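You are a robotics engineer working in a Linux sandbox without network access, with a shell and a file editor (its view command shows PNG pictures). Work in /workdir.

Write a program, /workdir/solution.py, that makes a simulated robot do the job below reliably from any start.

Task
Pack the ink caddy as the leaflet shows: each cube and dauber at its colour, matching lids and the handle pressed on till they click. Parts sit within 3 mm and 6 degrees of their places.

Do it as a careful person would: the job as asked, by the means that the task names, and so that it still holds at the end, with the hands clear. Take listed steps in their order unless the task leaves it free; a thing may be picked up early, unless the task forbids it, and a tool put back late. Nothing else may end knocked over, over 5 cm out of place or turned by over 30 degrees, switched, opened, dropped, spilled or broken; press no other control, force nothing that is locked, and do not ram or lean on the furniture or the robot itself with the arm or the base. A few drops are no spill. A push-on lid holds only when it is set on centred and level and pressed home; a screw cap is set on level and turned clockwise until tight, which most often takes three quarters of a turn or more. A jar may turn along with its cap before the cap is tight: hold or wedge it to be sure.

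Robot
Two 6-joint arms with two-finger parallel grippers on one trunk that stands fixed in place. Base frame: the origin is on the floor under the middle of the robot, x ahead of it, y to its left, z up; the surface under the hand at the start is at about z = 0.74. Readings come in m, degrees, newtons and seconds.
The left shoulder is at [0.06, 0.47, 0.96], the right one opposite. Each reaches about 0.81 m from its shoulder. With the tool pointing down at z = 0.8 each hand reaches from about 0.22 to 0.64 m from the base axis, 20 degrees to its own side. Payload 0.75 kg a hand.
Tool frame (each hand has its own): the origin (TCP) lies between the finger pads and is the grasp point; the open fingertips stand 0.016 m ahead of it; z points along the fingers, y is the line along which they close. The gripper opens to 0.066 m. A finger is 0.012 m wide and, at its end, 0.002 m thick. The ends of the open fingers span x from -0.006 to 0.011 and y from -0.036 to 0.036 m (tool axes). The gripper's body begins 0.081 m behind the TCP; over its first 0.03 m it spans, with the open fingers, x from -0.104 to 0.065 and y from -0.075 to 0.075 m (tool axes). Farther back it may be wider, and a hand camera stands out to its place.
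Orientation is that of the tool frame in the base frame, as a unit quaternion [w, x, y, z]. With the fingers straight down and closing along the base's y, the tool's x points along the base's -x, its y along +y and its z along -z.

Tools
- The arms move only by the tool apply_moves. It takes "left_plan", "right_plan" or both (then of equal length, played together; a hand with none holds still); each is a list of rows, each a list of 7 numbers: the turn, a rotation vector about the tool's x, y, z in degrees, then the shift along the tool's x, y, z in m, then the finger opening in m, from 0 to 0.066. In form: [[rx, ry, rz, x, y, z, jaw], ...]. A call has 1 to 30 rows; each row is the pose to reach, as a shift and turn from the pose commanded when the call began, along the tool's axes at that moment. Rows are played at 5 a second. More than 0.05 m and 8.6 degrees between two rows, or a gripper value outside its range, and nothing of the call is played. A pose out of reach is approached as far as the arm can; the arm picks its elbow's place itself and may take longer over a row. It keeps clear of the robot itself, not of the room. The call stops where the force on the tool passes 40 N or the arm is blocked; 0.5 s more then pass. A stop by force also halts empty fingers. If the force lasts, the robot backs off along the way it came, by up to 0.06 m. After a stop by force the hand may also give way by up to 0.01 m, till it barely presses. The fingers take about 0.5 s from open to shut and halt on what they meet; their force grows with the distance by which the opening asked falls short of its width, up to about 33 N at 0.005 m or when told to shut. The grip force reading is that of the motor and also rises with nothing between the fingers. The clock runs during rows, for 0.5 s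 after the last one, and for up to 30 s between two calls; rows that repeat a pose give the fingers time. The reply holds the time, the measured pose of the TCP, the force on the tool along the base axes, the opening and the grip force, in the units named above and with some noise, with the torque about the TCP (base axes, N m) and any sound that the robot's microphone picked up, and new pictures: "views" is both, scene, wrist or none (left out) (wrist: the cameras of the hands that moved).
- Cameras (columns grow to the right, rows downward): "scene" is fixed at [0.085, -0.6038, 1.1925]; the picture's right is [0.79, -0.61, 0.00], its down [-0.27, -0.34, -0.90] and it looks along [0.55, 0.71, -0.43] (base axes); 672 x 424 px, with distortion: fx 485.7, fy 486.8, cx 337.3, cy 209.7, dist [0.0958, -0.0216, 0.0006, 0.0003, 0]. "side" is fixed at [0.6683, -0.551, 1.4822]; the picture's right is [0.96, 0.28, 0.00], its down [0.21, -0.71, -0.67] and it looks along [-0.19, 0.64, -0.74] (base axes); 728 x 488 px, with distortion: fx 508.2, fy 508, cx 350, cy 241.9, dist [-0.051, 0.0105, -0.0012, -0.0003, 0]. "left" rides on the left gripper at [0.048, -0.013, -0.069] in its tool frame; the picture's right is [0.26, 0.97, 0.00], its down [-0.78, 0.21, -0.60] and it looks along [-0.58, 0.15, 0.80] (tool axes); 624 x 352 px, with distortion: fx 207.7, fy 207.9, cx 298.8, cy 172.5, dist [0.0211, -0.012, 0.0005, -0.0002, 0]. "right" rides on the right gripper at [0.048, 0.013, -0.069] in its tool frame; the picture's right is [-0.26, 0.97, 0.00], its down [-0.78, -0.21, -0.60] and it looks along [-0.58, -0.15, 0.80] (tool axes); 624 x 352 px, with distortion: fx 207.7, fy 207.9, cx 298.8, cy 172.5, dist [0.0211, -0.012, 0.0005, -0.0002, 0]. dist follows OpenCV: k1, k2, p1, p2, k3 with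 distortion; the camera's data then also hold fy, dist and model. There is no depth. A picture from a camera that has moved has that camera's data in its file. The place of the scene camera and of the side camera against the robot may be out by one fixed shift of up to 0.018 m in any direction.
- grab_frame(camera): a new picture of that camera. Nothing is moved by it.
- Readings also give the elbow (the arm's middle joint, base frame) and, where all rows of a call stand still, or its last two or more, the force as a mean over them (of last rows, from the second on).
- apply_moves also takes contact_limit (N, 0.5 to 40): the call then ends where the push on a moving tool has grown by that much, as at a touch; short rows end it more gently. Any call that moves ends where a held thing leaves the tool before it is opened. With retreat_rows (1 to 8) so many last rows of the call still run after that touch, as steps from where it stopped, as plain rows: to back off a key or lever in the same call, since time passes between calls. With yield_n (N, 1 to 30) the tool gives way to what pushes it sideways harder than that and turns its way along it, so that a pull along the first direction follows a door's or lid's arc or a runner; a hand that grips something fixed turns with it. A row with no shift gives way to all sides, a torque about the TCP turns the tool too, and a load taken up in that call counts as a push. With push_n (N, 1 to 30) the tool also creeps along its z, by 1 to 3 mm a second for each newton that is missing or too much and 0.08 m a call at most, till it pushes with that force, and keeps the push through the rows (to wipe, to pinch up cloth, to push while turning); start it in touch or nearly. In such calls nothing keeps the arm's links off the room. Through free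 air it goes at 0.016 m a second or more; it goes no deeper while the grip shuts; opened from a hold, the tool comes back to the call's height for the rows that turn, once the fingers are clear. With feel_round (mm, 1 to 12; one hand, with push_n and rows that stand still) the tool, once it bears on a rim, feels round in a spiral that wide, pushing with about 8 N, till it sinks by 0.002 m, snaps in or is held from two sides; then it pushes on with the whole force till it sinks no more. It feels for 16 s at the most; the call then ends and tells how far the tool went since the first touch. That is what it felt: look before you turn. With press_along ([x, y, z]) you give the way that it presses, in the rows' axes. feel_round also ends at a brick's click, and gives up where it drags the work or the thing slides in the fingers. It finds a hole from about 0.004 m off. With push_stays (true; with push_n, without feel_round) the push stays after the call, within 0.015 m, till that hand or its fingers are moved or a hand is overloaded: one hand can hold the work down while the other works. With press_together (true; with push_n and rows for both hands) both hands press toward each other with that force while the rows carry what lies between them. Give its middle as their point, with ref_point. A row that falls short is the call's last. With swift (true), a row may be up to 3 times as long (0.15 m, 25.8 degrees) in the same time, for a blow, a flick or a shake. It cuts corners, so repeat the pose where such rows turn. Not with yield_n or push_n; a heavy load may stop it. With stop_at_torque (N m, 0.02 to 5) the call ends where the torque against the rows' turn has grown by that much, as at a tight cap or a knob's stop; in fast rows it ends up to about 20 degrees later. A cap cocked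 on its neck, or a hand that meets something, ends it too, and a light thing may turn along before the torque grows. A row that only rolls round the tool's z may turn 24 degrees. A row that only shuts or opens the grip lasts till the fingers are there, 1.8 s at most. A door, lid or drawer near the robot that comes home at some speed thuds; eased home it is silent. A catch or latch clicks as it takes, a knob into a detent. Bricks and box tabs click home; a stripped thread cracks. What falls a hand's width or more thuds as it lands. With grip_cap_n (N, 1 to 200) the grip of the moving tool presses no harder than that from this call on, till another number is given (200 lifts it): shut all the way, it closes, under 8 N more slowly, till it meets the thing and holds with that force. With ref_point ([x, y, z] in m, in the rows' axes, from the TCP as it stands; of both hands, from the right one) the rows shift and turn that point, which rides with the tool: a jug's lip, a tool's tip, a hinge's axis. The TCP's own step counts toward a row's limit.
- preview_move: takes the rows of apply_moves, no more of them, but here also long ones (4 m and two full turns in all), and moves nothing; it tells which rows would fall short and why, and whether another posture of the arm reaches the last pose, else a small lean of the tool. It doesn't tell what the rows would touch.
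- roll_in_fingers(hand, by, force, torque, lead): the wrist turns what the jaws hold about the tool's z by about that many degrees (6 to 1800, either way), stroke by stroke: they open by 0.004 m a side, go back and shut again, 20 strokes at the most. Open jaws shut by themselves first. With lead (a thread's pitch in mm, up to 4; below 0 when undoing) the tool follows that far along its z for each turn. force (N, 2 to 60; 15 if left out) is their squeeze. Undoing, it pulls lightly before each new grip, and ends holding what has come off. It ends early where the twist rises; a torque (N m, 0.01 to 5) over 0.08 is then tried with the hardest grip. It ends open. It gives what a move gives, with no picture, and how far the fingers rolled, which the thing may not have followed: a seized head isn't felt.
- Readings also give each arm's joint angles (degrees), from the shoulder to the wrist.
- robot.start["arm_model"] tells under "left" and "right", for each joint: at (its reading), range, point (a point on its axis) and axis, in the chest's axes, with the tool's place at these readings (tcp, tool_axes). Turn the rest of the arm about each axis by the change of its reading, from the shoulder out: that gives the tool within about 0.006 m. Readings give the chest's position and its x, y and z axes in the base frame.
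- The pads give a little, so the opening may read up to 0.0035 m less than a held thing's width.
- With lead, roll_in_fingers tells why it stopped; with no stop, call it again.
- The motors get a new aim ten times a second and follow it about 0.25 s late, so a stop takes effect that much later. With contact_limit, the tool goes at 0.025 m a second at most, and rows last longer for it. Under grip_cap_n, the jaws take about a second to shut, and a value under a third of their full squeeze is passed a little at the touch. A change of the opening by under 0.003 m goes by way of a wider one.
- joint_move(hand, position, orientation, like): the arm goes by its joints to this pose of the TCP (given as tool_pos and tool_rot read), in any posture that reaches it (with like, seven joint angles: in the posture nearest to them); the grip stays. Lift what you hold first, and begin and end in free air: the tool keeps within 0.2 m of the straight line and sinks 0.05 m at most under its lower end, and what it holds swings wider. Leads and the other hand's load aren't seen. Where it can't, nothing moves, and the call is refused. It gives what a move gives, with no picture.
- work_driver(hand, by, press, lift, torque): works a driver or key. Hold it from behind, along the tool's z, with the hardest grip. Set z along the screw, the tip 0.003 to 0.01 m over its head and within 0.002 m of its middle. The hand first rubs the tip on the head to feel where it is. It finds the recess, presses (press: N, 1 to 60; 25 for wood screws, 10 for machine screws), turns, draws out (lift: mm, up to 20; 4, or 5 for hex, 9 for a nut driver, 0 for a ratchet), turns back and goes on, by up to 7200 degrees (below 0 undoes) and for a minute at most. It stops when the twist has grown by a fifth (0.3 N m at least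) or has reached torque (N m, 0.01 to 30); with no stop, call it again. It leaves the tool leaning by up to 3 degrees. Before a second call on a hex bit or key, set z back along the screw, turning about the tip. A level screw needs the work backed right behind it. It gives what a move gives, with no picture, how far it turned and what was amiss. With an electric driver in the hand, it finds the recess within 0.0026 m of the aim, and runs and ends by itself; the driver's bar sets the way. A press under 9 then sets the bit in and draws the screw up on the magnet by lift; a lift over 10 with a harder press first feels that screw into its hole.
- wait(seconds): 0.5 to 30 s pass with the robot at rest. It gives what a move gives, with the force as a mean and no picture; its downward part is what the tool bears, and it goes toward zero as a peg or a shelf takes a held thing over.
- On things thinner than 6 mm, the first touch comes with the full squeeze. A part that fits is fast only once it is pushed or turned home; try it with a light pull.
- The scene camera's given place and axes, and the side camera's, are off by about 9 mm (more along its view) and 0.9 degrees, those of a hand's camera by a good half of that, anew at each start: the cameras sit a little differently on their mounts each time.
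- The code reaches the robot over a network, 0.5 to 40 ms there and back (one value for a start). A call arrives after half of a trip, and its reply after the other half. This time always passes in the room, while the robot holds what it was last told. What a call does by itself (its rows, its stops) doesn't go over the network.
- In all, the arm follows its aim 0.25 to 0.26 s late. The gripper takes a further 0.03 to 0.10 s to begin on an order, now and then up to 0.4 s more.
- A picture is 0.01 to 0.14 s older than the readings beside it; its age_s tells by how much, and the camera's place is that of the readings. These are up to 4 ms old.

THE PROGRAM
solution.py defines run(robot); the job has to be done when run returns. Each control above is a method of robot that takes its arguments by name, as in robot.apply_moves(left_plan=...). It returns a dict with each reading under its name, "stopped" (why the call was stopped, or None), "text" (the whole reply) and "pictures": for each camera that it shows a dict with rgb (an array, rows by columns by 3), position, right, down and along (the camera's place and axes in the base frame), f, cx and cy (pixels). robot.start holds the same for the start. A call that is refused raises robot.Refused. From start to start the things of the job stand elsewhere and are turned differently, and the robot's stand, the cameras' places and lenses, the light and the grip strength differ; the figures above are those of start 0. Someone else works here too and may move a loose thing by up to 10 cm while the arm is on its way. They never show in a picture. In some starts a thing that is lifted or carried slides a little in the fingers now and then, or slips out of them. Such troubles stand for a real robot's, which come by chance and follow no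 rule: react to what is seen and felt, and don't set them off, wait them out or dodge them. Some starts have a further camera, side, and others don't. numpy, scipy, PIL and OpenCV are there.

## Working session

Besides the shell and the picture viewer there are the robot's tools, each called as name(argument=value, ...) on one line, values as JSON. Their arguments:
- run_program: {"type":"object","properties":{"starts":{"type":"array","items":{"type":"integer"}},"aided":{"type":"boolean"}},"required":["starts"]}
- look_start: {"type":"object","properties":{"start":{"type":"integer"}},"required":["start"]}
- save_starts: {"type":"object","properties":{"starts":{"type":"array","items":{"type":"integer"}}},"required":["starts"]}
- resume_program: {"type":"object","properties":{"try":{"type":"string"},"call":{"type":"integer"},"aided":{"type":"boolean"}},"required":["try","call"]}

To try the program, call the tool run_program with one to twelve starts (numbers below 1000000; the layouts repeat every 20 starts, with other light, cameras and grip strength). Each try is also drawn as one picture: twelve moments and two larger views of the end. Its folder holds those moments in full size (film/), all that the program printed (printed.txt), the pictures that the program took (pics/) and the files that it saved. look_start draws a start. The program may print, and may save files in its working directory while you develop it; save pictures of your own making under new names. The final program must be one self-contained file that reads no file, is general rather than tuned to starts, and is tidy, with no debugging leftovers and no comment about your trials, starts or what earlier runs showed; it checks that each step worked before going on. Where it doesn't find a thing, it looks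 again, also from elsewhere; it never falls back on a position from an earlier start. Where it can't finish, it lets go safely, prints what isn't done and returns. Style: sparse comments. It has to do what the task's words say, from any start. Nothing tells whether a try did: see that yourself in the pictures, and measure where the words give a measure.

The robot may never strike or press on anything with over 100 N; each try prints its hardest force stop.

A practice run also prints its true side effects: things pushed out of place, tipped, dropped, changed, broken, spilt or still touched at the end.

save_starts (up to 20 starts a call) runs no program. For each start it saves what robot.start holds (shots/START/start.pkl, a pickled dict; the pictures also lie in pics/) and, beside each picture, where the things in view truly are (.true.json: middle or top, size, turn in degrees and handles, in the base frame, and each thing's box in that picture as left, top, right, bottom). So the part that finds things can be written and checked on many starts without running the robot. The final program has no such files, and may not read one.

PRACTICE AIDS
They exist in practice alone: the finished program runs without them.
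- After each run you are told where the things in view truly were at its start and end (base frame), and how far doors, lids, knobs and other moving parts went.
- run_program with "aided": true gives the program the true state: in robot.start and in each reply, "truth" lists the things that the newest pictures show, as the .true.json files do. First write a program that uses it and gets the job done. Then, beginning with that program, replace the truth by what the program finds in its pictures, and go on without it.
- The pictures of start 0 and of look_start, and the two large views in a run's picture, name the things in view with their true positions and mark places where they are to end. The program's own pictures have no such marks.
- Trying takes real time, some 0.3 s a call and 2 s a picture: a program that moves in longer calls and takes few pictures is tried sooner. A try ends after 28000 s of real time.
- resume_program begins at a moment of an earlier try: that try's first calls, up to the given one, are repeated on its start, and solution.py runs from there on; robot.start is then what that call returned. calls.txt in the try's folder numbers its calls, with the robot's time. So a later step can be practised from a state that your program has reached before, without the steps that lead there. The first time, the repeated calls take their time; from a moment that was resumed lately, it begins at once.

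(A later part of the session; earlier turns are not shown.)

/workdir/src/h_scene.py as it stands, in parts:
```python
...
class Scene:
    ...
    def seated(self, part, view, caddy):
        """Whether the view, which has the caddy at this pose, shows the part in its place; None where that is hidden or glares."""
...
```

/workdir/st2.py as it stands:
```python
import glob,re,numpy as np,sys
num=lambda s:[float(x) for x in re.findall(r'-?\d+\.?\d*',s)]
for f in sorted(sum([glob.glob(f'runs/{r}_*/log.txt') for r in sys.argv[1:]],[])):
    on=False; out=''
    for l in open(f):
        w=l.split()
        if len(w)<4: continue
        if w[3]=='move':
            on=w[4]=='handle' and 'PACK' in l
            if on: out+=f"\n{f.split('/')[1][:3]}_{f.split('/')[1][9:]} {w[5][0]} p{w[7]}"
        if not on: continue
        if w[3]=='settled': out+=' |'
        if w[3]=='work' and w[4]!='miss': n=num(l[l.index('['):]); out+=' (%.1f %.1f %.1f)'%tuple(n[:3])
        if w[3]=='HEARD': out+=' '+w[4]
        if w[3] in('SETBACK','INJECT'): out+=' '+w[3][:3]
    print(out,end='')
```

run_program(starts=[100,101,102,103,104,105,106,107,108,109,110,111], aided=true)

```text
start 100: the program ran to its end; ended at 1048 s after 569 calls; force stops 0; side effects: none; picture: runs/036_start100/film.png
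truly, at the start (base frame, m): weighted ink caddy middle [0.518, 0.055, 0.756], turned -90.0 degrees; red ink cube middle [0.41, 0.31, 0.755], turned 129.0 degrees; red dauber middle [0.763, 0.341, 0.764], turned -71.0 degrees; orange ink cube middle [0.523, 0.382, 0.759], turned -88.0 degrees; orange dauber middle [0.59, 0.271, 0.773], turned -88.0 degrees; yellow ink cube middle [0.454, 0.207, 0.759], turned -1.0 degrees; yellow dauber middle [0.588, 0.351, 0.773], turned -88.0 degrees; green ink cube middle [0.493, 0.267, 0.759], turned -20.0 degrees; green dauber middle [0.643, 0.206, 0.753], turned 134.0 degrees; blue ink cube middle [0.524, 0.33, 0.759], turned -88.0 degrees; blue dauber middle [0.604, 0.504, 0.764], turned 123.0 degrees; purple ink cube middle [0.408, 0.457, 0.756], turned 43.0 degrees; purple dauber middle [0.639, 0.35, 0.748], turned -84.0 degrees; red lid middle [0.515, -0.271, 0.754], turned 75.0 degrees; orange lid middle [0.428, -0.295, 0.752], turned -80.0 degrees; yellow lid middle [0.578, -0.083, 0.752], turned -153.0 degrees
truly, at the end (base frame, m): weighted ink caddy middle [0.325, 0.023, 0.756], turned -86.0 degrees; red ink cube middle [0.37, 0.083, 0.764], turned -176.0 degrees; red dauber middle [0.336, 0.08, 0.784], turned 4.0 degrees; orange ink cube middle [0.376, 0.028, 0.764], turned 4.0 degrees; orange dauber middle [0.339, 0.024, 0.784], turned -129.0 degrees; yellow ink cube middle [0.38, -0.028, 0.764], turned 5.0 degrees; yellow dauber middle [0.343, -0.032, 0.784], turned -140.0 degrees; green ink cube middle [0.269, 0.075, 0.764], turned 5.0 degrees; green dauber middle [0.305, 0.078, 0.784], turned -113.0 degrees; blue ink cube middle [0.274, 0.019, 0.764], turned -85.0 degrees; blue dauber middle [0.309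, 0.022, 0.784], turned 128.0 degrees; purple ink cube middle [0.277, -0.036, 0.764], turned 95.0 degrees; purple dauber middle [0.314, -0.034, 0.784], turned 99.0 degrees; red lid middle [0.37, 0.083, 0.774], turned 95.0 degrees; orange lid middle [0.376, 0.028, 0.774], turned 95.0 degrees; yellow lid middle [0.38, -0.028, 0.774], turned -176.0 degrees
The caddy is packed.

start 101: the program ran to its end; ended at 894 s after 495 calls; force stops 0; side effects: none; picture: runs/036_start101/film.png
truly, at the start (base frame, m): weighted ink caddy middle [0.544, 0.035, 0.756], turned 175.0 degrees; red ink cube middle [0.468, 0.312, 0.759], turned -90.0 degrees; red dauber middle [0.607, 0.466, 0.748], turned 1.0 degrees; orange ink cube middle [0.532, 0.416, 0.759], turned 114.0 degrees; orange dauber middle [0.596, 0.252, 0.773], turned -90.0 degrees; yellow ink cube middle [0.504, 0.176, 0.757], turned -166.0 degrees; yellow dauber middle [0.596, 0.332, 0.773], turned -90.0 degrees; green ink cube middle [0.532, 0.24, 0.759], turned -90.0 degrees; green dauber middle [0.651, 0.28, 0.764], turned 127.0 degrees; blue ink cube middle [0.529, 0.3, 0.759], turned -103.0 degrees; blue dauber middle [0.692, 0.37, 0.764], turned 116.0 degrees; purple ink cube middle [0.423, 0.42, 0.756], turned 17.0 degrees; purple dauber middle [0.73, 0.311, 0.764], turned -131.0 degrees; red lid middle [0.557, -0.31, 0.754], turned -94.0 degrees; orange lid middle [0.28, -0.251, 0.745], turned 109.0 degrees; yellow lid middle [0.571, -0.137, 0.754], turned -23.0 degrees
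truly, at the end (base frame, m): weighted ink caddy middle [0.333, 0.016, 0.756], turned -168.0 degrees; red ink cube middle [0.399, -0.021, 0.764], turned -168.0 degrees; red dauber middle [0.392, 0.014, 0.784], turned -81.0 degrees; orange ink cube middle [0.345, -0.033, 0.764], turned 12.0 degrees; orange dauber middle [0.336, 0.001, 0.784], turned -139.0 degrees; yellow ink cube middle [0.289, -0.046, 0.764], turned 102.0 degrees; yellow dauber middle [0.281, -0.01, 0.784], turned -153.0 degrees; green ink cube middle [0.377, 0.077, 0.764], turned -168.0 degrees; green dauber middle [0.384, 0.043, 0.784], turned 63.0 degrees; blue ink cube middle [0.322, 0.066, 0.764], turned -168.0 degrees; blue dauber middle [0.329, 0.031, 0.784], turned 54.0 degrees; purple ink cube middle [0.267, 0.053, 0.764], turned -78.0 degrees; purple dauber middle [0.275, 0.019, 0.784], turned 150.0 degrees; red lid middle [0.399, -0.021, 0.774], turned 12.0 degrees; orange lid middle [0.345, -0.033, 0.774], turned -168.0 degrees; yellow lid middle [0.289, -0.046, 0.774], turned 102.0 degrees
yellow cube, things are not as they were last seen
The caddy is packed.

start 102: the program ran to its end; ended at 992 s after 533 calls; force stops 0; side effects: none; picture: runs/036_start102/film.png
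truly, at the start (base frame, m): weighted ink caddy middle [0.519, 0.04, 0.756], turned -86.0 degrees; red ink cube middle [0.442, 0.333, 0.759], turned 67.0 degrees; red dauber middle [0.657, 0.409, 0.764], turned 117.0 degrees; orange ink cube middle [0.499, 0.436, 0.759], turned 75.0 degrees; orange dauber middle [0.584, 0.176, 0.748], turned 180.0 degrees; yellow ink cube middle [0.426, 0.256, 0.756], turned -179.0 degrees; yellow dauber middle [0.572, 0.358, 0.773], turned 10.0 degrees; green ink cube middle [0.534, 0.258, 0.759], turned -90.0 degrees; green dauber middle [0.62, 0.207, 0.773], turned 100.0 degrees; blue ink cube middle [0.526, 0.359, 0.759], turned -74.0 degrees; blue dauber middle [0.598, 0.43, 0.773], turned -90.0 degrees; purple ink cube middle [0.416, 0.439, 0.754], turned -81.0 degrees; purple dauber middle [0.598, 0.31, 0.773], turned -90.0 degrees; red lid middle [0.546, -0.305, 0.754], turned -88.0 degrees; orange lid middle [0.45, -0.355, 0.753], turned 147.0 degrees; yellow lid middle [0.559, -0.127, 0.754], turned 40.0 degrees
truly, at the end (base frame, m): weighted ink caddy middle [0.331, 0.003, 0.756], turned -84.0 degrees; red ink cube middle [0.376, 0.064, 0.764], turned 96.0 degrees; red dauber middle [0.339, 0.061, 0.784], turned 63.0 degrees; orange ink cube middle [0.382, 0.009, 0.764], turned 96.0 degrees; orange dauber middle [0.346, 0.005, 0.784], turned -73.0 degrees; yellow ink cube middle [0.388, -0.046, 0.764], turned 6.0 degrees; yellow dauber middle [0.351, -0.05, 0.784], turned -29.0 degrees; green ink cube middle [0.274, 0.054, 0.764], turned -84.0 degrees; green dauber middle [0.309, 0.058, 0.784], turned 124.0 degrees; blue ink cube middle [0.28, -0.002, 0.764], turned -84.0 degrees; blue dauber middle [0.315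, 0.002, 0.784], turned -84.0 degrees; purple ink cube middle [0.287, -0.057, 0.764], turned -84.0 degrees; purple dauber middle [0.322, -0.054, 0.784], turned -84.0 degrees; red lid middle [0.376, 0.064, 0.774], turned -84.0 degrees; orange lid middle [0.382, 0.009, 0.774], turned -84.0 degrees; yellow lid middle [0.388, -0.046, 0.774], turned 6.0 degrees
purple cube, things are not as they were last seen
purple dauber, things are not as they were last seen
The caddy is packed.

start 103: the program ran to its end; ended at 953 s after 537 calls; force stops 0; side effects: none; picture: runs/036_start103/film.png
truly, at the start (base frame, m): weighted ink caddy middle [0.498, 0.048, 0.756], turned 171.0 degrees; red ink cube middle [0.412, 0.304, 0.75], turned 0.0 degrees; red dauber middle [0.598, 0.39, 0.773], turned -90.0 degrees; orange ink cube middle [0.553, 0.411, 0.759], turned -19.0 degrees; orange dauber middle [0.645, 0.211, 0.764], turned -17.0 degrees; yellow ink cube middle [0.41, 0.235, 0.75], turned -36.0 degrees; yellow dauber middle [0.659, 0.292, 0.764], turned 58.0 degrees; green ink cube middle [0.517, 0.222, 0.759], turned -104.0 degrees; green dauber middle [0.646, 0.254, 0.764], turned -5.0 degrees; blue ink cube middle [0.497, 0.347, 0.759], turned -46.0 degrees; blue dauber middle [0.653, 0.444, 0.748], turned -93.0 degrees; purple ink cube middle [0.411, 0.389, 0.75], turned -159.0 degrees; purple dauber middle [0.569, 0.324, 0.773], turned 124.0 degrees; red lid middle [0.534, -0.292, 0.754], turned -90.0 degrees; orange lid middle [0.49, -0.354, 0.753], turned -35.0 degrees; yellow lid middle [0.549, -0.128, 0.754], turned 139.0 degrees
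truly, at the end (base frame, m): weighted ink caddy middle [0.33, 0.033, 0.756], turned 172.0 degrees; red ink cube middle [0.378, -0.025, 0.764], turned -98.0 degrees; red dauber middle [0.383, 0.011, 0.784], turned -143.0 degrees; orange ink cube middle [0.323, -0.018, 0.764], turned -98.0 degrees; orange dauber middle [0.327, 0.018, 0.784], turned -86.0 degrees; yellow ink cube middle [0.268, -0.01, 0.764], turned -98.0 degrees; yellow dauber middle [0.272, 0.026, 0.784], turned -11.0 degrees; green ink cube middle [0.391, 0.076, 0.764], turned 172.0 degrees; green dauber middle [0.387, 0.042, 0.784], turned -73.0 degrees; blue ink cube middle [0.336, 0.084, 0.764], turned -98.0 degrees; blue dauber middle [0.332, 0.049, 0.784], turned 118.0 degrees; purple ink cube middle [0.281, 0.091, 0.764], turned 82.0 degrees; purple dauber middle [0.276, 0.056, 0.784], turned 41.0 degrees; red lid middle [0.378, -0.025, 0.774], turned -8.0 degrees; orange lid middle [0.323, -0.018, 0.774], turned -8.0 degrees; yellow lid middle [0.268, -0.01, 0.774], turned -98.0 degrees
The caddy is packed.

start 104: the program ran to its end; ended at 896 s after 488 calls; force stops 0; side effects: none; picture: runs/036_start104/film.png
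truly, at the start (base frame, m): weighted ink caddy middle [0.539, 0.049, 0.756], turned 164.0 degrees; red ink cube middle [0.463, 0.306, 0.759], turned -101.0 degrees; red dauber middle [0.598, 0.39, 0.773], turned -90.0 degrees; orange ink cube middle [0.515, 0.457, 0.759], turned -65.0 degrees; orange dauber middle [0.598, 0.27, 0.773], turned -90.0 degrees; yellow ink cube middle [0.406, 0.201, 0.75], turned 38.0 degrees; yellow dauber middle [0.651, 0.379, 0.764], turned -168.0 degrees; green ink cube middle [0.521, 0.276, 0.759], turned -155.0 degrees; green dauber middle [0.646, 0.228, 0.764], turned -46.0 degrees; blue ink cube middle [0.534, 0.33, 0.759], turned -90.0 degrees; blue dauber middle [0.571, 0.486, 0.748], turned -1.0 degrees; purple ink cube middle [0.416, 0.411, 0.755], turned 39.0 degrees; purple dauber middle [0.651, 0.282, 0.764], turned 164.0 degrees; red lid middle [0.548, -0.349, 0.754], turned -94.0 degrees; orange lid middle [0.406, -0.323, 0.745], turned -96.0 degrees; yellow lid middle [0.572, -0.202, 0.754], turned -154.0 degrees
truly, at the end (base frame, m): weighted ink caddy middle [0.334, 0.015, 0.756], turned 172.0 degrees; red ink cube middle [0.382, -0.044, 0.764], turned 172.0 degrees; red dauber middle [0.387, -0.007, 0.784], turned -144.0 degrees; orange ink cube middle [0.327, -0.037, 0.764], turned 172.0 degrees; orange dauber middle [0.332, -0.001, 0.784], turned -144.0 degrees; yellow ink cube middle [0.271, -0.029, 0.764], turned -8.0 degrees; yellow dauber middle [0.276, 0.008, 0.784], turned 124.0 degrees; green ink cube middle [0.395, 0.057, 0.764], turned 172.0 degrees; green dauber middle [0.391, 0.022, 0.784], turned -114.0 degrees; blue ink cube middle [0.34, 0.065, 0.764], turned 172.0 degrees; blue dauber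 middle [0.335, 0.03, 0.784], turned -111.0 degrees; purple ink cube middle [0.284, 0.072, 0.764], turned -98.0 degrees; purple dauber middle [0.28, 0.037, 0.784], turned 82.0 degrees; red lid middle [0.382, -0.044, 0.774], turned -8.0 degrees; orange lid middle [0.327, -0.037, 0.774], turned -8.0 degrees; yellow lid middle [0.271, -0.029, 0.774], turned -98.0 degrees
The caddy is packed.

start 105: the program ran to its end; ended at 922 s after 521 calls; force stops 0; side effects: none; picture: runs/036_start105/film.png
truly, at the start (base frame, m): weighted ink caddy middle [0.507, 0.002, 0.756], turned -89.0 degrees; red ink cube middle [0.473, 0.256, 0.759], turned -20.0 degrees; red dauber middle [0.598, 0.34, 0.773], turned -90.0 degrees; orange ink cube middle [0.544, 0.341, 0.759], turned -47.0 degrees; orange dauber middle [0.621, 0.136, 0.764], turned -150.0 degrees; yellow ink cube middle [0.362, 0.175, 0.75], turned 138.0 degrees; yellow dauber middle [0.598, 0.3, 0.773], turned -90.0 degrees; green ink cube middle [0.509, 0.154, 0.759], turned 70.0 degrees; green dauber middle [0.575, 0.153, 0.773], turned 57.0 degrees; blue ink cube middle [0.534, 0.28, 0.759], turned -90.0 degrees; blue dauber middle [0.564, 0.406, 0.773], turned -28.0 degrees; purple ink cube middle [0.419, 0.357, 0.755], turned -167.0 degrees; purple dauber middle [0.65, 0.227, 0.748], turned -91.0 degrees; red lid middle [0.536, -0.338, 0.754], turned -96.0 degrees; orange lid middle [0.385, -0.327, 0.745], turned 26.0 degrees; yellow lid middle [0.55, -0.148, 0.754], turned 88.0 degrees
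truly, at the end (base frame, m): weighted ink caddy middle [0.336, 0.009, 0.756], turned -89.0 degrees; red ink cube middle [0.386, 0.066, 0.764], turned 1.0 degrees; red dauber middle [0.349, 0.066, 0.784], turned -88.0 degrees; orange ink cube middle [0.386, 0.01, 0.764], turned 1.0 degrees; orange dauber middle [0.351, 0.01, 0.784], turned -175.0 degrees; yellow ink cube middle [0.389, -0.045, 0.764], turned -179.0 degrees; yellow dauber middle [0.352, -0.046, 0.784], turned -135.0 degrees; green ink cube middle [0.283, 0.063, 0.764], turned 91.0 degrees; green dauber middle [0.319, 0.065, 0.784], turned 88.0 degrees; blue ink cube middle [0.285, 0.009, 0.764], turned -89.0 degrees; blue dauber middle [0.32, 0.01, 0.784], turned -10.0 degrees; purple ink cube middle [0.287, -0.048, 0.764], turned -179.0 degrees; purple dauber middle [0.321, -0.048, 0.784], turned 144.0 degrees; red lid middle [0.386, 0.066, 0.774], turned -89.0 degrees; orange lid middle [0.386, 0.01, 0.774], turned 2.0 degrees; yellow lid middle [0.389, -0.045, 0.774], turned 91.0 degrees
red dauber, things are not as they were last seen
The caddy is packed.

start 106: the program ran to its end; ended at 866 s after 481 calls; force stops 0; side effects: none; picture: runs/036_start106/film.png
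truly, at the start (base frame, m): weighted ink caddy middle [0.51, -0.006, 0.756], turned 16.0 degrees; red ink cube middle [0.47, 0.28, 0.759], turned -90.0 degrees; red dauber middle [0.654, 0.356, 0.764], turned -16.0 degrees; orange ink cube middle [0.561, 0.385, 0.759], turned -106.0 degrees; orange dauber middle [0.598, 0.22, 0.773], turned -90.0 degrees; yellow ink cube middle [0.436, 0.228, 0.759], turned 141.0 degrees; yellow dauber middle [0.598, 0.3, 0.773], turned -90.0 degrees; green ink cube middle [0.534, 0.208, 0.759], turned -90.0 degrees; green dauber middle [0.65, 0.163, 0.764], turned -1.0 degrees; blue ink cube middle [0.534, 0.28, 0.759], turned -90.0 degrees; blue dauber middle [0.659, 0.495, 0.764], turned -32.0 degrees; purple ink cube middle [0.451, 0.419, 0.756], turned -48.0 degrees; purple dauber middle [0.656, 0.306, 0.764], turned 123.0 degrees; red lid middle [0.552, -0.388, 0.754], turned -140.0 degrees; orange lid middle [0.47, -0.366, 0.754], turned 87.0 degrees; yellow lid middle [0.551, -0.206, 0.754], turned -92.0 degrees
truly, at the end (base frame, m): weighted ink caddy middle [0.328, 0.001, 0.756], turned 15.0 degrees; red ink cube middle [0.261, 0.035, 0.764], turned -165.0 degrees; red dauber middle [0.27, 0.002, 0.784], turned -76.0 degrees; orange ink cube middle [0.315, 0.051, 0.764], turned -165.0 degrees; orange dauber middle [0.324, 0.016, 0.784], turned -136.0 degrees; yellow ink cube middle [0.369, 0.064, 0.764], turned 105.0 degrees; yellow dauber middle [0.379, 0.03, 0.784], turned -150.0 degrees; green ink cube middle [0.288, -0.062, 0.764], turned -165.0 degrees; green dauber middle [0.278, -0.027, 0.784], turned -46.0 degrees; blue ink cube middle [0.342, -0.048, 0.764], turned -165.0 degrees; blue dauber middle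 [0.332, -0.013, 0.784], turned -107.0 degrees; purple ink cube middle [0.396, -0.033, 0.764], turned -165.0 degrees; purple dauber middle [0.386, 0.002, 0.784], turned 63.0 degrees; red lid middle [0.261, 0.035, 0.774], turned -76.0 degrees; orange lid middle [0.315, 0.051, 0.774], turned -165.0 degrees; yellow lid middle [0.369, 0.064, 0.774], turned 15.0 degrees
The caddy is packed.

start 107: the program ran to its end; ended at 1019 s after 557 calls; force stops 0; side effects: none; picture: runs/036_start107/film.png
truly, at the start (base frame, m): weighted ink caddy middle [0.531, 0.058, 0.756], turned 85.0 degrees; red ink cube middle [0.405, 0.346, 0.75], turned 150.0 degrees; red dauber middle [0.65, 0.374, 0.748], turned -90.0 degrees; orange ink cube middle [0.533, 0.45, 0.759], turned 82.0 degrees; orange dauber middle [0.563, 0.267, 0.773], turned 122.0 degrees; yellow ink cube middle [0.402, 0.253, 0.75], turned 115.0 degrees; yellow dauber middle [0.647, 0.3, 0.764], turned 159.0 degrees; green ink cube middle [0.506, 0.211, 0.759], turned 1.0 degrees; green dauber middle [0.655, 0.234, 0.748], turned 96.0 degrees; blue ink cube middle [0.534, 0.33, 0.759], turned -90.0 degrees; blue dauber middle [0.599, 0.483, 0.764], turned -125.0 degrees; purple ink cube middle [0.472, 0.432, 0.759], turned -62.0 degrees; purple dauber middle [0.598, 0.31, 0.773], turned -90.0 degrees; red lid middle [0.491, -0.389, 0.745], turned 145.0 degrees; orange lid middle [0.424, -0.314, 0.751], turned 147.0 degrees; yellow lid middle [0.543, -0.144, 0.754], turned -92.0 degrees
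truly, at the end (base frame, m): weighted ink caddy middle [0.318, -0.002, 0.756], turned 85.0 degrees; red ink cube middle [0.263, -0.054, 0.764], turned 175.0 degrees; red dauber middle [0.299, -0.056, 0.784], turned -118.0 degrees; orange ink cube middle [0.268, 0.002, 0.764], turned 85.0 degrees; orange dauber middle [0.304, 0.0, 0.784], turned 101.0 degrees; yellow ink cube middle [0.272, 0.058, 0.764], turned 175.0 degrees; yellow dauber middle [0.308, 0.055, 0.784], turned 137.0 degrees; green ink cube middle [0.364, -0.062, 0.764], turned -5.0 degrees; green dauber middle [0.327, -0.059, 0.784], turned 36.0 degrees; blue ink cube middle [0.37, -0.006, 0.764], turned -95.0 degrees; blue dauber middle [0.333, -0.002, 0.784], turned -111.0 degrees; purple ink cube middle [0.374, 0.05, 0.764], turned -95.0 degrees; purple dauber middle [0.338, 0.053, 0.784], turned -84.0 degrees; red lid middle [0.263, -0.054, 0.774], turned 175.0 degrees; orange lid middle [0.268, 0.002, 0.774], turned 175.0 degrees; yellow lid middle [0.272, 0.058, 0.774], turned -95.0 degrees
yellow cube, it is not as it seemed
The caddy is packed.

start 108: the program ran to its end; ended at 1009 s after 539 calls; force stops 0; side effects: none; picture: runs/036_start108/film.png
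truly, at the start (base frame, m): weighted ink caddy middle [0.486, 0.037, 0.756], turned 5.0 degrees; red ink cube middle [0.417, 0.304, 0.756], turned 76.0 degrees; red dauber middle [0.717, 0.387, 0.764], turned 136.0 degrees; orange ink cube middle [0.523, 0.391, 0.759], turned -89.0 degrees; orange dauber middle [0.59, 0.261, 0.773], turned -89.0 degrees; yellow ink cube middle [0.415, 0.227, 0.755], turned -4.0 degrees; yellow dauber middle [0.654, 0.353, 0.764], turned -54.0 degrees; green ink cube middle [0.484, 0.177, 0.756], turned -144.0 degrees; green dauber middle [0.644, 0.21, 0.748], turned -89.0 degrees; blue ink cube middle [0.536, 0.294, 0.759], turned 62.0 degrees; blue dauber middle [0.703, 0.315, 0.764], turned -3.0 degrees; purple ink cube middle [0.439, 0.362, 0.759], turned 113.0 degrees; purple dauber middle [0.59, 0.301, 0.773], turned -89.0 degrees; red lid middle [0.586, -0.311, 0.754], turned 8.0 degrees; orange lid middle [0.508, -0.327, 0.754], turned 47.0 degrees; yellow lid middle [0.518, -0.13, 0.754], turned 3.0 degrees
truly, at the end (base frame, m): weighted ink caddy middle [0.328, 0.008, 0.756], turned 4.0 degrees; red ink cube middle [0.268, 0.054, 0.764], turned 5.0 degrees; red dauber middle [0.272, 0.019, 0.784], turned 50.0 degrees; orange ink cube middle [0.324, 0.059, 0.764], turned -176.0 degrees; orange dauber middle [0.327, 0.023, 0.784], turned -113.0 degrees; yellow ink cube middle [0.38, 0.063, 0.764], turned -86.0 degrees; yellow dauber middle [0.382, 0.027, 0.784], turned -126.0 degrees; green ink cube middle [0.277, -0.046, 0.764], turned -176.0 degrees; green dauber middle [0.273, -0.011, 0.784], turned -23.0 degrees; blue ink cube middle [0.333, -0.043, 0.764], turned 4.0 degrees; blue dauber middle [0.329, -0.006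, 0.784], turned -73.0 degrees; purple ink cube middle [0.387, -0.038, 0.764], turned 4.0 degrees; purple dauber middle [0.385, -0.002, 0.784], turned -166.0 degrees; red lid middle [0.268, 0.054, 0.774], turned 95.0 degrees; orange lid middle [0.324, 0.059, 0.774], turned 94.0 degrees; yellow lid middle [0.38, 0.063, 0.774], turned 94.0 degrees
The caddy is packed.

start 109: the program ran to its end; ended at 911 s after 511 calls; force stops 0; side effects: none; picture: runs/036_start109/film.png
truly, at the start (base frame, m): weighted ink caddy middle [0.513, 0.035, 0.756], turned -88.0 degrees; red ink cube middle [0.349, 0.342, 0.75], turned 2.0 degrees; red dauber middle [0.598, 0.39, 0.773], turned -90.0 degrees; orange ink cube middle [0.55, 0.443, 0.759], turned 2.0 degrees; orange dauber middle [0.595, 0.185, 0.764], turned 75.0 degrees; yellow ink cube middle [0.408, 0.229, 0.75], turned -19.0 degrees; yellow dauber middle [0.598, 0.35, 0.773], turned -90.0 degrees; green ink cube middle [0.534, 0.258, 0.759], turned -90.0 degrees; green dauber middle [0.598, 0.23, 0.773], turned -90.0 degrees; blue ink cube middle [0.534, 0.342, 0.759], turned -21.0 degrees; blue dauber middle [0.659, 0.327, 0.764], turned -82.0 degrees; purple ink cube middle [0.488, 0.428, 0.759], turned 40.0 degrees; purple dauber middle [0.62, 0.291, 0.773], turned 80.0 degrees; red lid middle [0.554, -0.355, 0.753], turned 148.0 degrees; orange lid middle [0.282, -0.194, 0.745], turned -157.0 degrees; yellow lid middle [0.554, -0.132, 0.754], turned 109.0 degrees
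truly, at the end (base frame, m): weighted ink caddy middle [0.326, 0.043, 0.756], turned -87.0 degrees; red ink cube middle [0.373, 0.102, 0.764], turned 3.0 degrees; red dauber middle [0.338, 0.1, 0.784], turned -86.0 degrees; orange ink cube middle [0.377, 0.046, 0.764], turned 3.0 degrees; orange dauber middle [0.341, 0.044, 0.784], turned 19.0 degrees; yellow ink cube middle [0.38, -0.011, 0.764], turned 3.0 degrees; yellow dauber middle [0.344, -0.012, 0.784], turned -132.0 degrees; green ink cube middle [0.272, 0.095, 0.764], turned -87.0 degrees; green dauber middle [0.308, 0.098, 0.784], turned -72.0 degrees; blue ink cube middle [0.276, 0.04, 0.764], turned 3.0 degrees; blue dauber middle [0.311, 0.043, 0.784], turned -79.0 degrees; purple ink cube middle [0.279, -0.017, 0.764], turned 3.0 degrees; purple dauber middle [0.314, -0.013, 0.784], turned 98.0 degrees; red lid middle [0.373, 0.102, 0.774], turned -87.0 degrees; orange lid middle [0.377, 0.046, 0.774], turned 93.0 degrees; yellow lid middle [0.38, -0.011, 0.774], turned 93.0 degrees
The caddy is packed.

start 110: the program ran to its end; ended at 1133 s after 638 calls; force stops 0; side effects: none; picture: runs/036_start110/film.png
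truly, at the start (base frame, m): weighted ink caddy middle [0.485, 0.001, 0.756], turned 114.0 degrees; red ink cube middle [0.436, 0.289, 0.759], turned -15.0 degrees; red dauber middle [0.563, 0.399, 0.773], turned -155.0 degrees; orange ink cube middle [0.509, 0.376, 0.759], turned -141.0 degrees; orange dauber middle [0.654, 0.186, 0.764], turned 7.0 degrees; yellow ink cube middle [0.401, 0.2, 0.75], turned -17.0 degrees; yellow dauber middle [0.598, 0.3, 0.773], turned -90.0 degrees; green ink cube middle [0.516, 0.167, 0.759], turned 2.0 degrees; green dauber middle [0.598, 0.18, 0.773], turned -90.0 degrees; blue ink cube middle [0.545, 0.259, 0.759], turned -27.0 degrees; blue dauber middle [0.651, 0.397, 0.764], turned 130.0 degrees; purple ink cube middle [0.428, 0.417, 0.756], turned -158.0 degrees; purple dauber middle [0.651, 0.252, 0.748], turned 91.0 degrees; red lid middle [0.498, -0.462, 0.745], turned 69.0 degrees; orange lid middle [0.42, -0.374, 0.751], turned -45.0 degrees; yellow lid middle [0.534, -0.198, 0.754], turned -90.0 degrees
truly, at the end (base frame, m): weighted ink caddy middle [0.324, -0.01, 0.756], turned 110.0 degrees; red ink cube middle [0.295, -0.081, 0.764], turned 20.0 degrees; red dauber middle [0.328, -0.068, 0.784], turned 151.0 degrees; orange ink cube middle [0.276, -0.027, 0.764], turned -160.0 degrees; orange dauber middle [0.309, -0.015, 0.784], turned -61.0 degrees; yellow ink cube middle [0.257, 0.026, 0.764], turned -160.0 degrees; yellow dauber middle [0.291, 0.038, 0.784], turned -161.0 degrees; green ink cube middle [0.39, -0.045, 0.764], turned -70.0 degrees; green dauber middle [0.358, -0.056, 0.784], turned -175.0 degrees; blue ink cube middle [0.372, 0.008, 0.764], turned 20.0 degrees; blue dauber middle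 [0.338, -0.004, 0.784], turned 149.0 degrees; purple ink cube middle [0.354, 0.06, 0.764], turned -70.0 degrees; purple dauber middle [0.318, 0.049, 0.784], turned 102.0 degrees; red lid middle [0.295, -0.081, 0.774], turned 110.0 degrees; orange lid middle [0.276, -0.027, 0.774], turned 20.0 degrees; yellow lid middle [0.257, 0.026, 0.774], turned 110.0 degrees
red cube, it doesn't go in
green lid, things are not as they were last seen
The caddy is packed.

start 111: the program ran to its end; ended at 1115 s after 634 calls; force stops 0; side effects: none; picture: runs/036_start111/film.png
truly, at the start (base frame, m): weighted ink caddy middle [0.486, 0.059, 0.756], turned 16.0 degrees; red ink cube middle [0.47, 0.33, 0.759], turned -90.0 degrees; red dauber middle [0.653, 0.439, 0.748], turned 91.0 degrees; orange ink cube middle [0.545, 0.392, 0.759], turned 34.0 degrees; orange dauber middle [0.651, 0.292, 0.748], turned -89.0 degrees; yellow ink cube middle [0.413, 0.243, 0.75], turned -166.0 degrees; yellow dauber middle [0.708, 0.338, 0.764], turned -116.0 degrees; green ink cube middle [0.497, 0.208, 0.759], turned 103.0 degrees; green dauber middle [0.644, 0.194, 0.764], turned 135.0 degrees; blue ink cube middle [0.553, 0.313, 0.759], turned -163.0 degrees; blue dauber middle [0.644, 0.377, 0.764], turned 164.0 degrees; purple ink cube middle [0.427, 0.391, 0.756], turned -103.0 degrees; purple dauber middle [0.598, 0.31, 0.773], turned -90.0 degrees; red lid middle [0.529, -0.273, 0.754], turned -65.0 degrees; orange lid middle [0.388, -0.235, 0.745], turned 82.0 degrees; yellow lid middle [0.531, -0.083, 0.752], turned 77.0 degrees
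truly, at the end (base frame, m): weighted ink caddy middle [0.323, 0.006, 0.756], turned 27.0 degrees; red ink cube middle [0.25, 0.027, 0.764], turned -153.0 degrees; red dauber middle [0.267, -0.005, 0.784], turned 5.0 degrees; orange ink cube middle [0.3, 0.052, 0.764], turned -63.0 degrees; orange dauber middle [0.316, 0.02, 0.784], turned 54.0 degrees; yellow ink cube middle [0.349, 0.078, 0.764], turned 117.0 degrees; yellow dauber middle [0.366, 0.045, 0.784], turned -179.0 degrees; green ink cube middle [0.296, -0.065, 0.764], turned -63.0 degrees; green dauber middle [0.28, -0.033, 0.784], turned 105.0 degrees; blue ink cube middle [0.346, -0.04, 0.764], turned 117.0 degrees; blue dauber middle [0.33, -0.007, 0.784], turned 115.0 degrees; purple ink cube middle [0.396, -0.014, 0.764], turned -63.0 degrees; purple dauber middle [0.379, 0.019, 0.784], turned -139.0 degrees; red lid middle [0.25, 0.026, 0.773], turned 28.0 degrees; orange lid middle [0.3, 0.052, 0.774], turned -153.0 degrees; yellow lid middle [0.349, 0.078, 0.774], turned 117.0 degrees
green cube, the left arm was stopped: out of reach
The caddy is packed.
```

```bash
cd /workdir; python st1.py 036 | cut -c1-260; python st2.py 036; echo; for f in runs/036_*; do echo $f snaps $(grep -c "HEARD.*snap" $f/log.txt) pops $(grep -c "HEARD.*pop" $f/log.txt) notseated $(grep -c "not seated.*False" $f/log.txt) other $(grep HEARD $f/log.txt | grep -v snap | cut -c18-80 | sort | uniq -c | tr '\n' ' '); done; ls runs/036_start100 runs/036_start100/film
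```

```text
cube 72 settle xy pct [0.4 1.2 1.8 2.2 2.6] z [-2.6 -1.6  0.2  2.5  2.6] final xy [1.7 2.8 3.2 3.5 3.9] z [-1.1 -0.7  0.1  1.   1.3  1.5  2. ] retries 1
    036_start100 97 orange left tilt 0 [[0.4, -0.5, 1.1]] [[1.0, 0.1, 3.9], [-0.8, 1.9, 2.0]] ['orange cube 0.87 [0.1 0.  0.9][-1.   0.5 -0.1]']
    036_start105 132 green left tilt 0 [[0.3, -0.3, 0.3], [-0.5, 0.1, -0.9]] [[1.6, 0.4, 4.9], [-0.3, 0.3, 3.1], [1.4, 0.4, 2.9], [0.5, 1.7, 1.0]] ['green cube 0.80 [-0.5 -0.1  0.5][-0.2 -0.2  0.4]']
    036_start105 156 blue left tilt 0 [[1.6, -2.0, 2.0]] [[2.2, -0.3, 4.0], [-1.1, 2.1, -0.4]] ['blue cube 0.87 [-0.2 -0.2  0.7][-0.6 -0.7  0.7]']
lid 72 settle xy pct [0.5 1.4 1.6 2.  2.9] z [-3.1 -2.4 -0.1  2.3  3.3] final xy [0.8 1.2 1.3 1.4 1.5] z [-1.  -0.9 -0.3  0.1  0.4  0.5  0.6] retries 4
    036_start105 199 red right tilt 0 [[-0.7, 0.3, 1.1], [0.2, -0.5, -2.3]] [[0.9, 3.1, 5.3], [0.9, -0.3, -0.4], [0.5, -0.9, -0.5]] []
    036_start105 296 purple right tilt -1 [[0.4, 0.1, -1.3], [-0.4, 0.2, -1.1]] [[1.0, -0.7, 0.5], [0.8, -1.0, -0.1], [0.8, -1.0, -0.3], [0.4, -0.5, 0.3], [0.5, -0.4, 0.0], [0.5, -0.6, -0.2]] []
    036_start106 187 red right tilt 0 [[-0.1, 0.1, -0.0], [-0.4, -0.6, 2.4]] [[-0.7, 0.8, 0.4], [-0.8, 0.7, 0.1], [-1.0, 0.7, -0.1]] []
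    036_start111 318 green right tilt -1 [[1.1, 2.7, 3.3]] [[-0.7, 0.8, 0.9], [-0.4, 0.8, -0.4]] []
    036_start111 338 blue right tilt -1 [[0.4, 0.2, 0.8], [1.1, 1.2, -0.7], [0.3, 1.4, -1.2]] [[-1.2, 0.2, 0.3], [-1.0, 0.4, -2.0], [-0.9, 0.9, -3.6], [-0.5, -0.3, 1.2], [-0.3, -0.1, 1.1], [-0.5, -0.0, 0.6]] []
dauber 72 settle xy pct [0.5 1.2 1.8 3.  4.2] z [-3.3 -2.2  0.1  2.3  2.7] final xy [0.8 1.7 2.2 2.3 2.3] z [-2.6 -1.4 -0.5  0.3  1.8  2.1  2.3] retries 4
    036_start100 504 purple right tilt 0 [[-1.5, -3.9, -3.3]] [[1.7, 0.6, 8.0], [1.9, -0.0, -0.3]] ['purple dauber 0.62 [ 0.4 -0.2 -0.1][0.1 0.4 0. ]']
    036_start103 339 orange left tilt 0 [[1.8, -1.7, 1.2], [-2.2, 0.2, -3.8], [0.1, 0.6, 0.5]] [[-0.6, -1.1, 10.1], [1.9, -0.9, 10.3], [0.5, -0.5, 5.8], [-0.8, -0.1, -0.9]] ['orange dauber 0.70 [ 0.6 -0.8 -1. ][ 0.5 -0.4  0. ]']
    036_start106 335 orange left tilt 0 [[0.1, 0.4, -1.1], [1.1, -1.2, 2.1]] [[0.7, 0.1, 10.5], [0.9, -0.6, 7.0], [0.3, -0.8, -0.9]] ['orange dauber 0.81 [-0.8 -0.8 -0.2][ 0.3 -0.  -0. ]']
    036_start109 423 blue left tilt 0 [[-0.4, -0.2, 0.3], [0.1, 0.3, -0.1]] [[1.9, 0.0, 9.0], [5.0, -0.1, 7.4], [1.6, 0.7, 8.5], [1.8, 1.5, -1.3]] ['blue dauber 0.67 [ 0.6  0.3 -0.2][-0.1 -0.3 -0. ]']
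    036_start110 514 blue left tilt 0 [[-0.5, -0.1, 1.0], [-0.1, -0.0, 1.5]] [[-0.6, -0.0, 10.9], [1.0, 0.6, 5.4], [1.8, 0.4, -1.4]] ['blue dauber 0.36 [ 0.1 -0.1  0.1][ 0.2 -0.7 -0. ]']
handle 12 settle xy pct [0.5 1.5 1.6 1.6 1.6] z [-2.  -1.9  0.   1.1  1.2] final xy [0.7 0.9 1.  1.  1. ] z [-1.1 -1.1 -0.6 -0.6 -0.4 -0.3 -0.3] retries 2
    036_start101 454 handle right tilt -1 [[-0.6, 1.2, 0.7], [0.2, 0.1, -1.2]] [[1.3, 0.6, 9.1], [0.5, 0.1, 7.9], [0.4, -0.5, -0.8]] []
    036_start107 518 handle right tilt -1 [[0.0, 0.4, 0.4], [-0.2, -0.0, 0.1]] [[0.5, -0.9, 9.1], [0.3, -0.1, 8.6], [-1.0, 0.1, -0.7]] []

036_100 r p15.0 | (1.1 -0.1 8.6) snap (-0.3 0.4 -0.6) SET
036_101 r p22.5 | (1.3 0.6 9.1) | (0.5 0.1 7.9) snap (0.4 -0.5 -0.8) SET
036_102 r p22.5 | (-0.3 -0.5 6.4) snap (-0.7 0.5 -0.6) SET
036_103 r p15.0 | (-0.4 0.3 6.5) snap (0.2 0.7 -0.6) SET
036_104 r p15.0 | (-0.6 0.0 7.3) snap (0.6 -0.4 -1.1) SET
036_105 r p15.0 | (0.3 -0.0 8.6) snap (-0.5 0.0 -0.9) SET
036_106 r p15.0 | (0.1 -0.2 8.1) snap (0.1 -0.1 -0.7) SET
036_107 r p22.5 | (0.5 -0.9 9.1) | (0.3 -0.1 8.6) snap (-1.0 0.1 -0.7) SET
036_108 r p7.5 | (-0.4 0.3 6.2) snap (-0.1 -0.8 -0.3) SET
036_109 r p15.0 | (-0.7 -0.2 7.2) snap (-0.4 0.1 -0.6) SET
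036_110 r p15.0 | (-0.3 0.4 5.6) snap (-0.3 0.4 -1.0) SET
036_111 r p15.0 | (-0.1 -0.2 8.6) snap (0.6 -0.6 -0.6) SET
runs/036_start100 snaps 7 pops 0 notseated 0 other
runs/036_start101 snaps 7 pops 0 notseated 1 other
runs/036_start102 snaps 7 pops 0 notseated 0 other
runs/036_start103 snaps 7 pops 0 notseated 1 other
runs/036_start104 snaps 7 pops 0 notseated 0 other
runs/036_start105 snaps 7 pops 0 notseated 0 other
runs/036_start106 snaps 8 pops 1 notseated 1 other 1 HEARD pop STOP None
runs/036_start107 snaps 7 pops 0 notseated 7 other
runs/036_start108 snaps 7 pops 0 notseated 3 other
runs/036_start109 snaps 7 pops 0 notseated 2 other
runs/036_start110 snaps 7 pops 0 notseated 1 other
runs/036_start111 snaps 8 pops 1 notseated 5 other 1 HEARD pop STOP None
runs/036_start100:
calls.txt
events.pkl
film
film.png
log.txt
pics
printed.txt
solution.py

runs/036_start100/film:
00_0s.png
01_45s.png
02_82s.png
03_118s.png
04_181s.png
05_253s.png
06_320s.png
07_446s.png
08_614s.png
09_762s.png
10_895s.png
11_1048s.png
```

View /workdir/runs/036_start110/film.png

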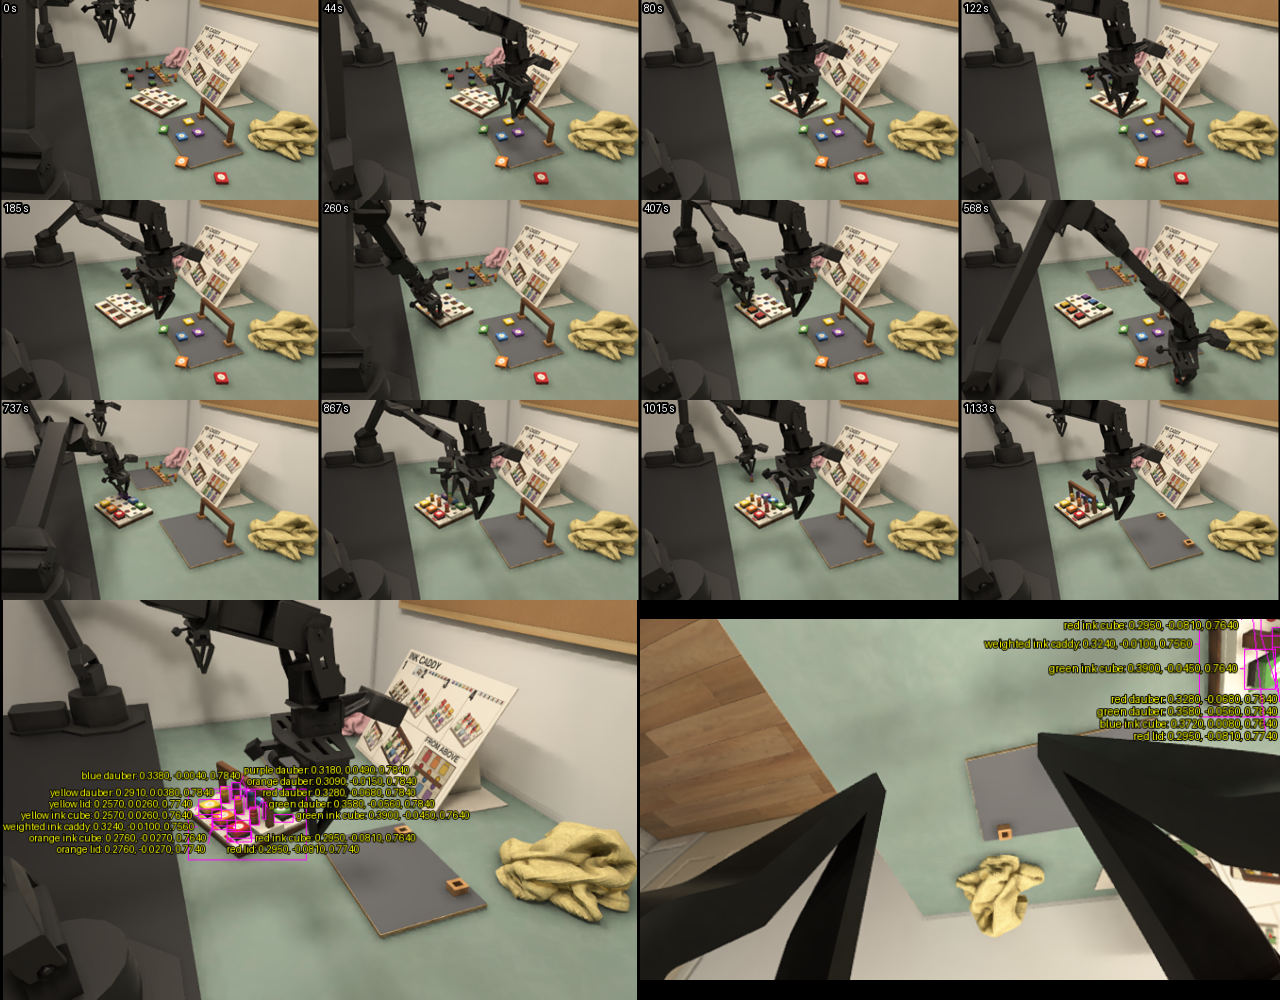

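```bash
cd /workdir; grep -n -B14 -A22 "HEARD pop" runs/036_start106/log.txt | cut -c1-170; echo ------; grep -n -B16 -A26 "HEARD pop" runs/036_start111/log.txt | cut -c1-170
```

```text
113- 185  335.6    23     not seated red cube None
114- 187  339.7    24   doubts []
115- 187  339.7    24 advance red lid 1 caddy [327.5   0.9]
116- 187  339.7    24   move red lid right pitch 15.0 open 46 from [ 553. -387.  756.] tilt 0 lean 15 PACK lean 15
117- 190  349.6    24     update  [-0.2  0.6  1.2][-0.  -0.  -0.3] err [0.4 1.3 3.2] tilt 0/0 []
118- 192  351.4    24     close 0.91 [-0.4 -0.   0.3][-0.   0.   0.3] err [0.1 1.  3.5] tilt 0/0
119- 194  354.1    24     work miss [-1.6  0.5 -0.6] [-0.4, -0.2, 3.1]
120- 195  355.4    24     gripped 0.0324
121- 199  365.1    25     held 0.88 [-0.7 -0.1 -1.4][ 0.2 -0.3 -0.4]
122- 202  368.3    25     settled [-0.1  0.1 -0. ]
123- 203  370.2    25     work [-0.7  0.8  0.4][ 0.2 -0.4 -0.2] [-1.5, -3.5, 9.2]
124- 204  371.6    25     work [-0.8  0.7  0.1][ 0.2 -0.4 -0.2] [-1.0, -0.7, 14.6]
125- 205  372.9    25    HEARD snap STOP None
126- 205  372.9    25     work [-1.   0.7 -0.1][ 0.1 -0.3 -0.3] [2.0, 5.1, 18.6]
127: 207  376.3    25    HEARD pop STOP None
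128- 208  378.0    25   press red lid
129- 216  395.6    25     settled [-0.4 -0.6  2.4]
130- 217  397.6    25     work miss [-0.5 -0.6  2.4] [0.5, -0.4, 11.1]
131- 218  398.9    25    HEARD snap STOP None
132- 218  398.9    25     work miss [-0.3  0.1  1.5] [1.2, -3.5, 21.1]
133- 220  402.1    25     packed red lid err [-0.3  0.9 -0.3] tilt 0/0
134- 220  402.1    25 advance orange lid 1 caddy [328.1   1.3]
135- 220  402.1    25   move orange lid right pitch 7.5 open 46 from [ 471.  -365.3  755.6] tilt 0 lean 8 PACK lean 7
136- 223  411.6    25     update  [-1.   0.   1.6][-0.  -0.1 -0.1] err [-0.   0.8  3.2] tilt 0/0 []
137- 225  413.3    25     close 0.86 [-0.7 -0.1  0.1][-0.  -0.   0.2] err [-0.8  0.8  3.3] tilt 0/0
138- 227  416.0    25     work miss [-0.6 -0.5  0. ] [0.0, -0.4, 2.8]
139- 228  417.1    25     gripped 0.032
140- 232  426.2    25     held 0.92 [-0.3  0.  -0. ][-0.1  0.1  0. ]
141- 234  428.5    25     settled [ 0.2  0.3 -0.3]
142- 235  430.4    25     work [0.6 0.4 1. ][ 0.1 -0.2 -0.1] [1.6, 3.4, 8.5]
143- 236  431.7    25    HEARD snap STOP None
144- 236  431.7    25     work [ 0.6 -0.1 -0.3][-0.  -0.3 -0.2] [2.4, 6.3, 18.5]
145- 239  436.5    25     packed orange lid err [-0.3  0.1 -0.3] tilt 0/0
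146- 239  436.5    25 advance yellow lid 1 caddy [328.1   1.9]
147- 239  436.5    25   move yellow lid right pitch 15.0 open 46 from [ 551.4 -205.7  757. ] tilt 0 lean 15 PACK lean 15
148- 241  442.7    26     update  [-1.  -0.2  0.3][-0.  -0.   0.2] err [-0.6  0.1  3.3] tilt 0/0 []
149- 243  444.4    26     close 0.89 [ 0.1  0.2 -0.6][0.  0.  0.1] err [-0.5  0.3  2.7] tilt 0/0
------
142- 257  451.5    28     packed purple cube err [ 3.8 -1.4  0. ] tilt 0/0
143- 257  451.5    28 inspect
144- 259  454.6    28     not seated red cube None
145- 261  458.7    29     fit follow_caddy 0.69 122 [-0.1 -0.6 -1. ][ 0.7 -0.2 -0.1]
146- 261  458.7    29   doubts []
147- 261  458.7    29 advance red lid 1 caddy [326.3   5. ]
148- 261  458.7    29   move red lid right pitch 15.0 open 46 from [ 530.8 -275.1  756.6] tilt 0 lean 15 PACK lean 15
149- 264  468.8    30     update  [-2.1  0.1  0.3][-0.   0.   0.2] err [-0.1 -2.8  2.9] tilt 0/0 []
150- 266  470.8    30     close 0.88 [-0.  -0.5 -0.3][-0.   0.  -0.1] err [ 0.1 -3.3  2.6] tilt 0/0
151- 268  473.3    30     work miss [-0.9 -2.3 -2.2] [0.6, 0.9, 2.4]
152- 269  474.4    30     gripped 0.0324
153- 272  482.3    30     held 0.81 [-0.2 -0.1 -0.1][0.1 1.  0. ]
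154- 273  483.9    30     settled [-0.  -0.1  0.6]
155- 274  485.8    30     work [ 1.1 -0.6  0.8][-0.1 -0.2  0.4] [-2.3, -4.7, 7.1]
156- 275  487.1    30    HEARD snap STOP None
157- 275  487.1    30     work [ 0.9 -0.7 -0.2][ 0.  -0.2  0.3] [-0.6, -4.1, 12.8]
158: 276  488.2    30    HEARD pop STOP None
159- 277  489.7    30    HEARD snap STOP None
160- 278  491.4    30     packed red lid err [4.5 1.2 0.7] tilt 0/0
161- 278  491.4    30 advance orange lid 1 caddy [327.4   6.4]
162- 278  491.4    30   move orange lid right pitch 7.5 open 46 from [ 390.7 -236.2  745.7] tilt 0 lean 8 PACK lean 7
163- 281  499.0    30     update  [-2.2 -0.5  1.2][-0.  -0.1 -0. ] err [ 0.5 -1.3  1.8] tilt 0/0 []
164- 283  500.7    30     close 0.88 [-0.2  0.1  0.5][-0.  -0.   0.3] err [ 0.2 -1.2  2.3] tilt 0/0
165- 285  503.4    30     work miss [0.8 2.4 1.1] [-2.0, -2.0, 2.3]
166- 286  504.6    30     gripped 0.0319
167- 290  514.8    30     held 0.91 [ 0.1 -0.   0.5][ 0.2 -0.   0.2]
168- 294  519.1    30     settled [-0.6 -1.  -1.4]
169- 295  520.9    30     work [ 1.2 -0.6  0.8][-0.1 -0.2  0. ] [-6.4, -12.0, 8.7]
170- 296  522.2    30    HEARD snap STOP None
171- 296  522.2    30     work [ 0.6 -0.6 -0.3][ 0.  -0.1  0. ] [-0.9, -3.6, 12.4]
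172- 299  526.2    30     packed orange lid err [ 4.3  0.1 -0.3] tilt 0/0
173- 299  526.2    30 advance yellow lid 1 caddy [327.    6.4]
174- 299  526.2    30   move yellow lid right pitch 30.0 open 46 from [534.5 -85.7 754.3] tilt 20 lean 11 PACK lean 30
175- 301  530.2    31     update  [-1.2  1.1 -0.1][-0.   1.2 -0.3] err [ 2.2 -3.6  2.4] tilt 21/21 []
176- 303  531.8    31     close 0.86 [ 0.  -0.1 -0.3][ 0.  -0.1 -0.1] err [ 2.3 -3.7  2.1] tilt 21/21
177- 305  534.6    31     work miss [-0.4 -0.3  0.2] [-7.5, -6.8, 1.7]
178- 306  535.7    31     gripped 0.0322
179- 309  542.3    31     held 0.90 [-0.2 -0.1  1. ][-0.   0.3 -0.3]
180- 313  546.4    31     settled [ 0.7  1.1 -0.9]
181- 314  548.3    31     work [ 1.5 -0.2  0.4][ 0.1 -0.3 -0.1] [1.6, -0.3, 7.4]
182- 315  549.6    31    HEARD snap STOP None
183- 315  549.6    31     work [ 1.2 -0.1 -0.7][ 0.  -0.5 -0. ] [2.0, 1.1, 16.3]
184- 318  553.6    31     packed yellow lid err [ 4.1 -1.  -0.3] tilt 0/0
```

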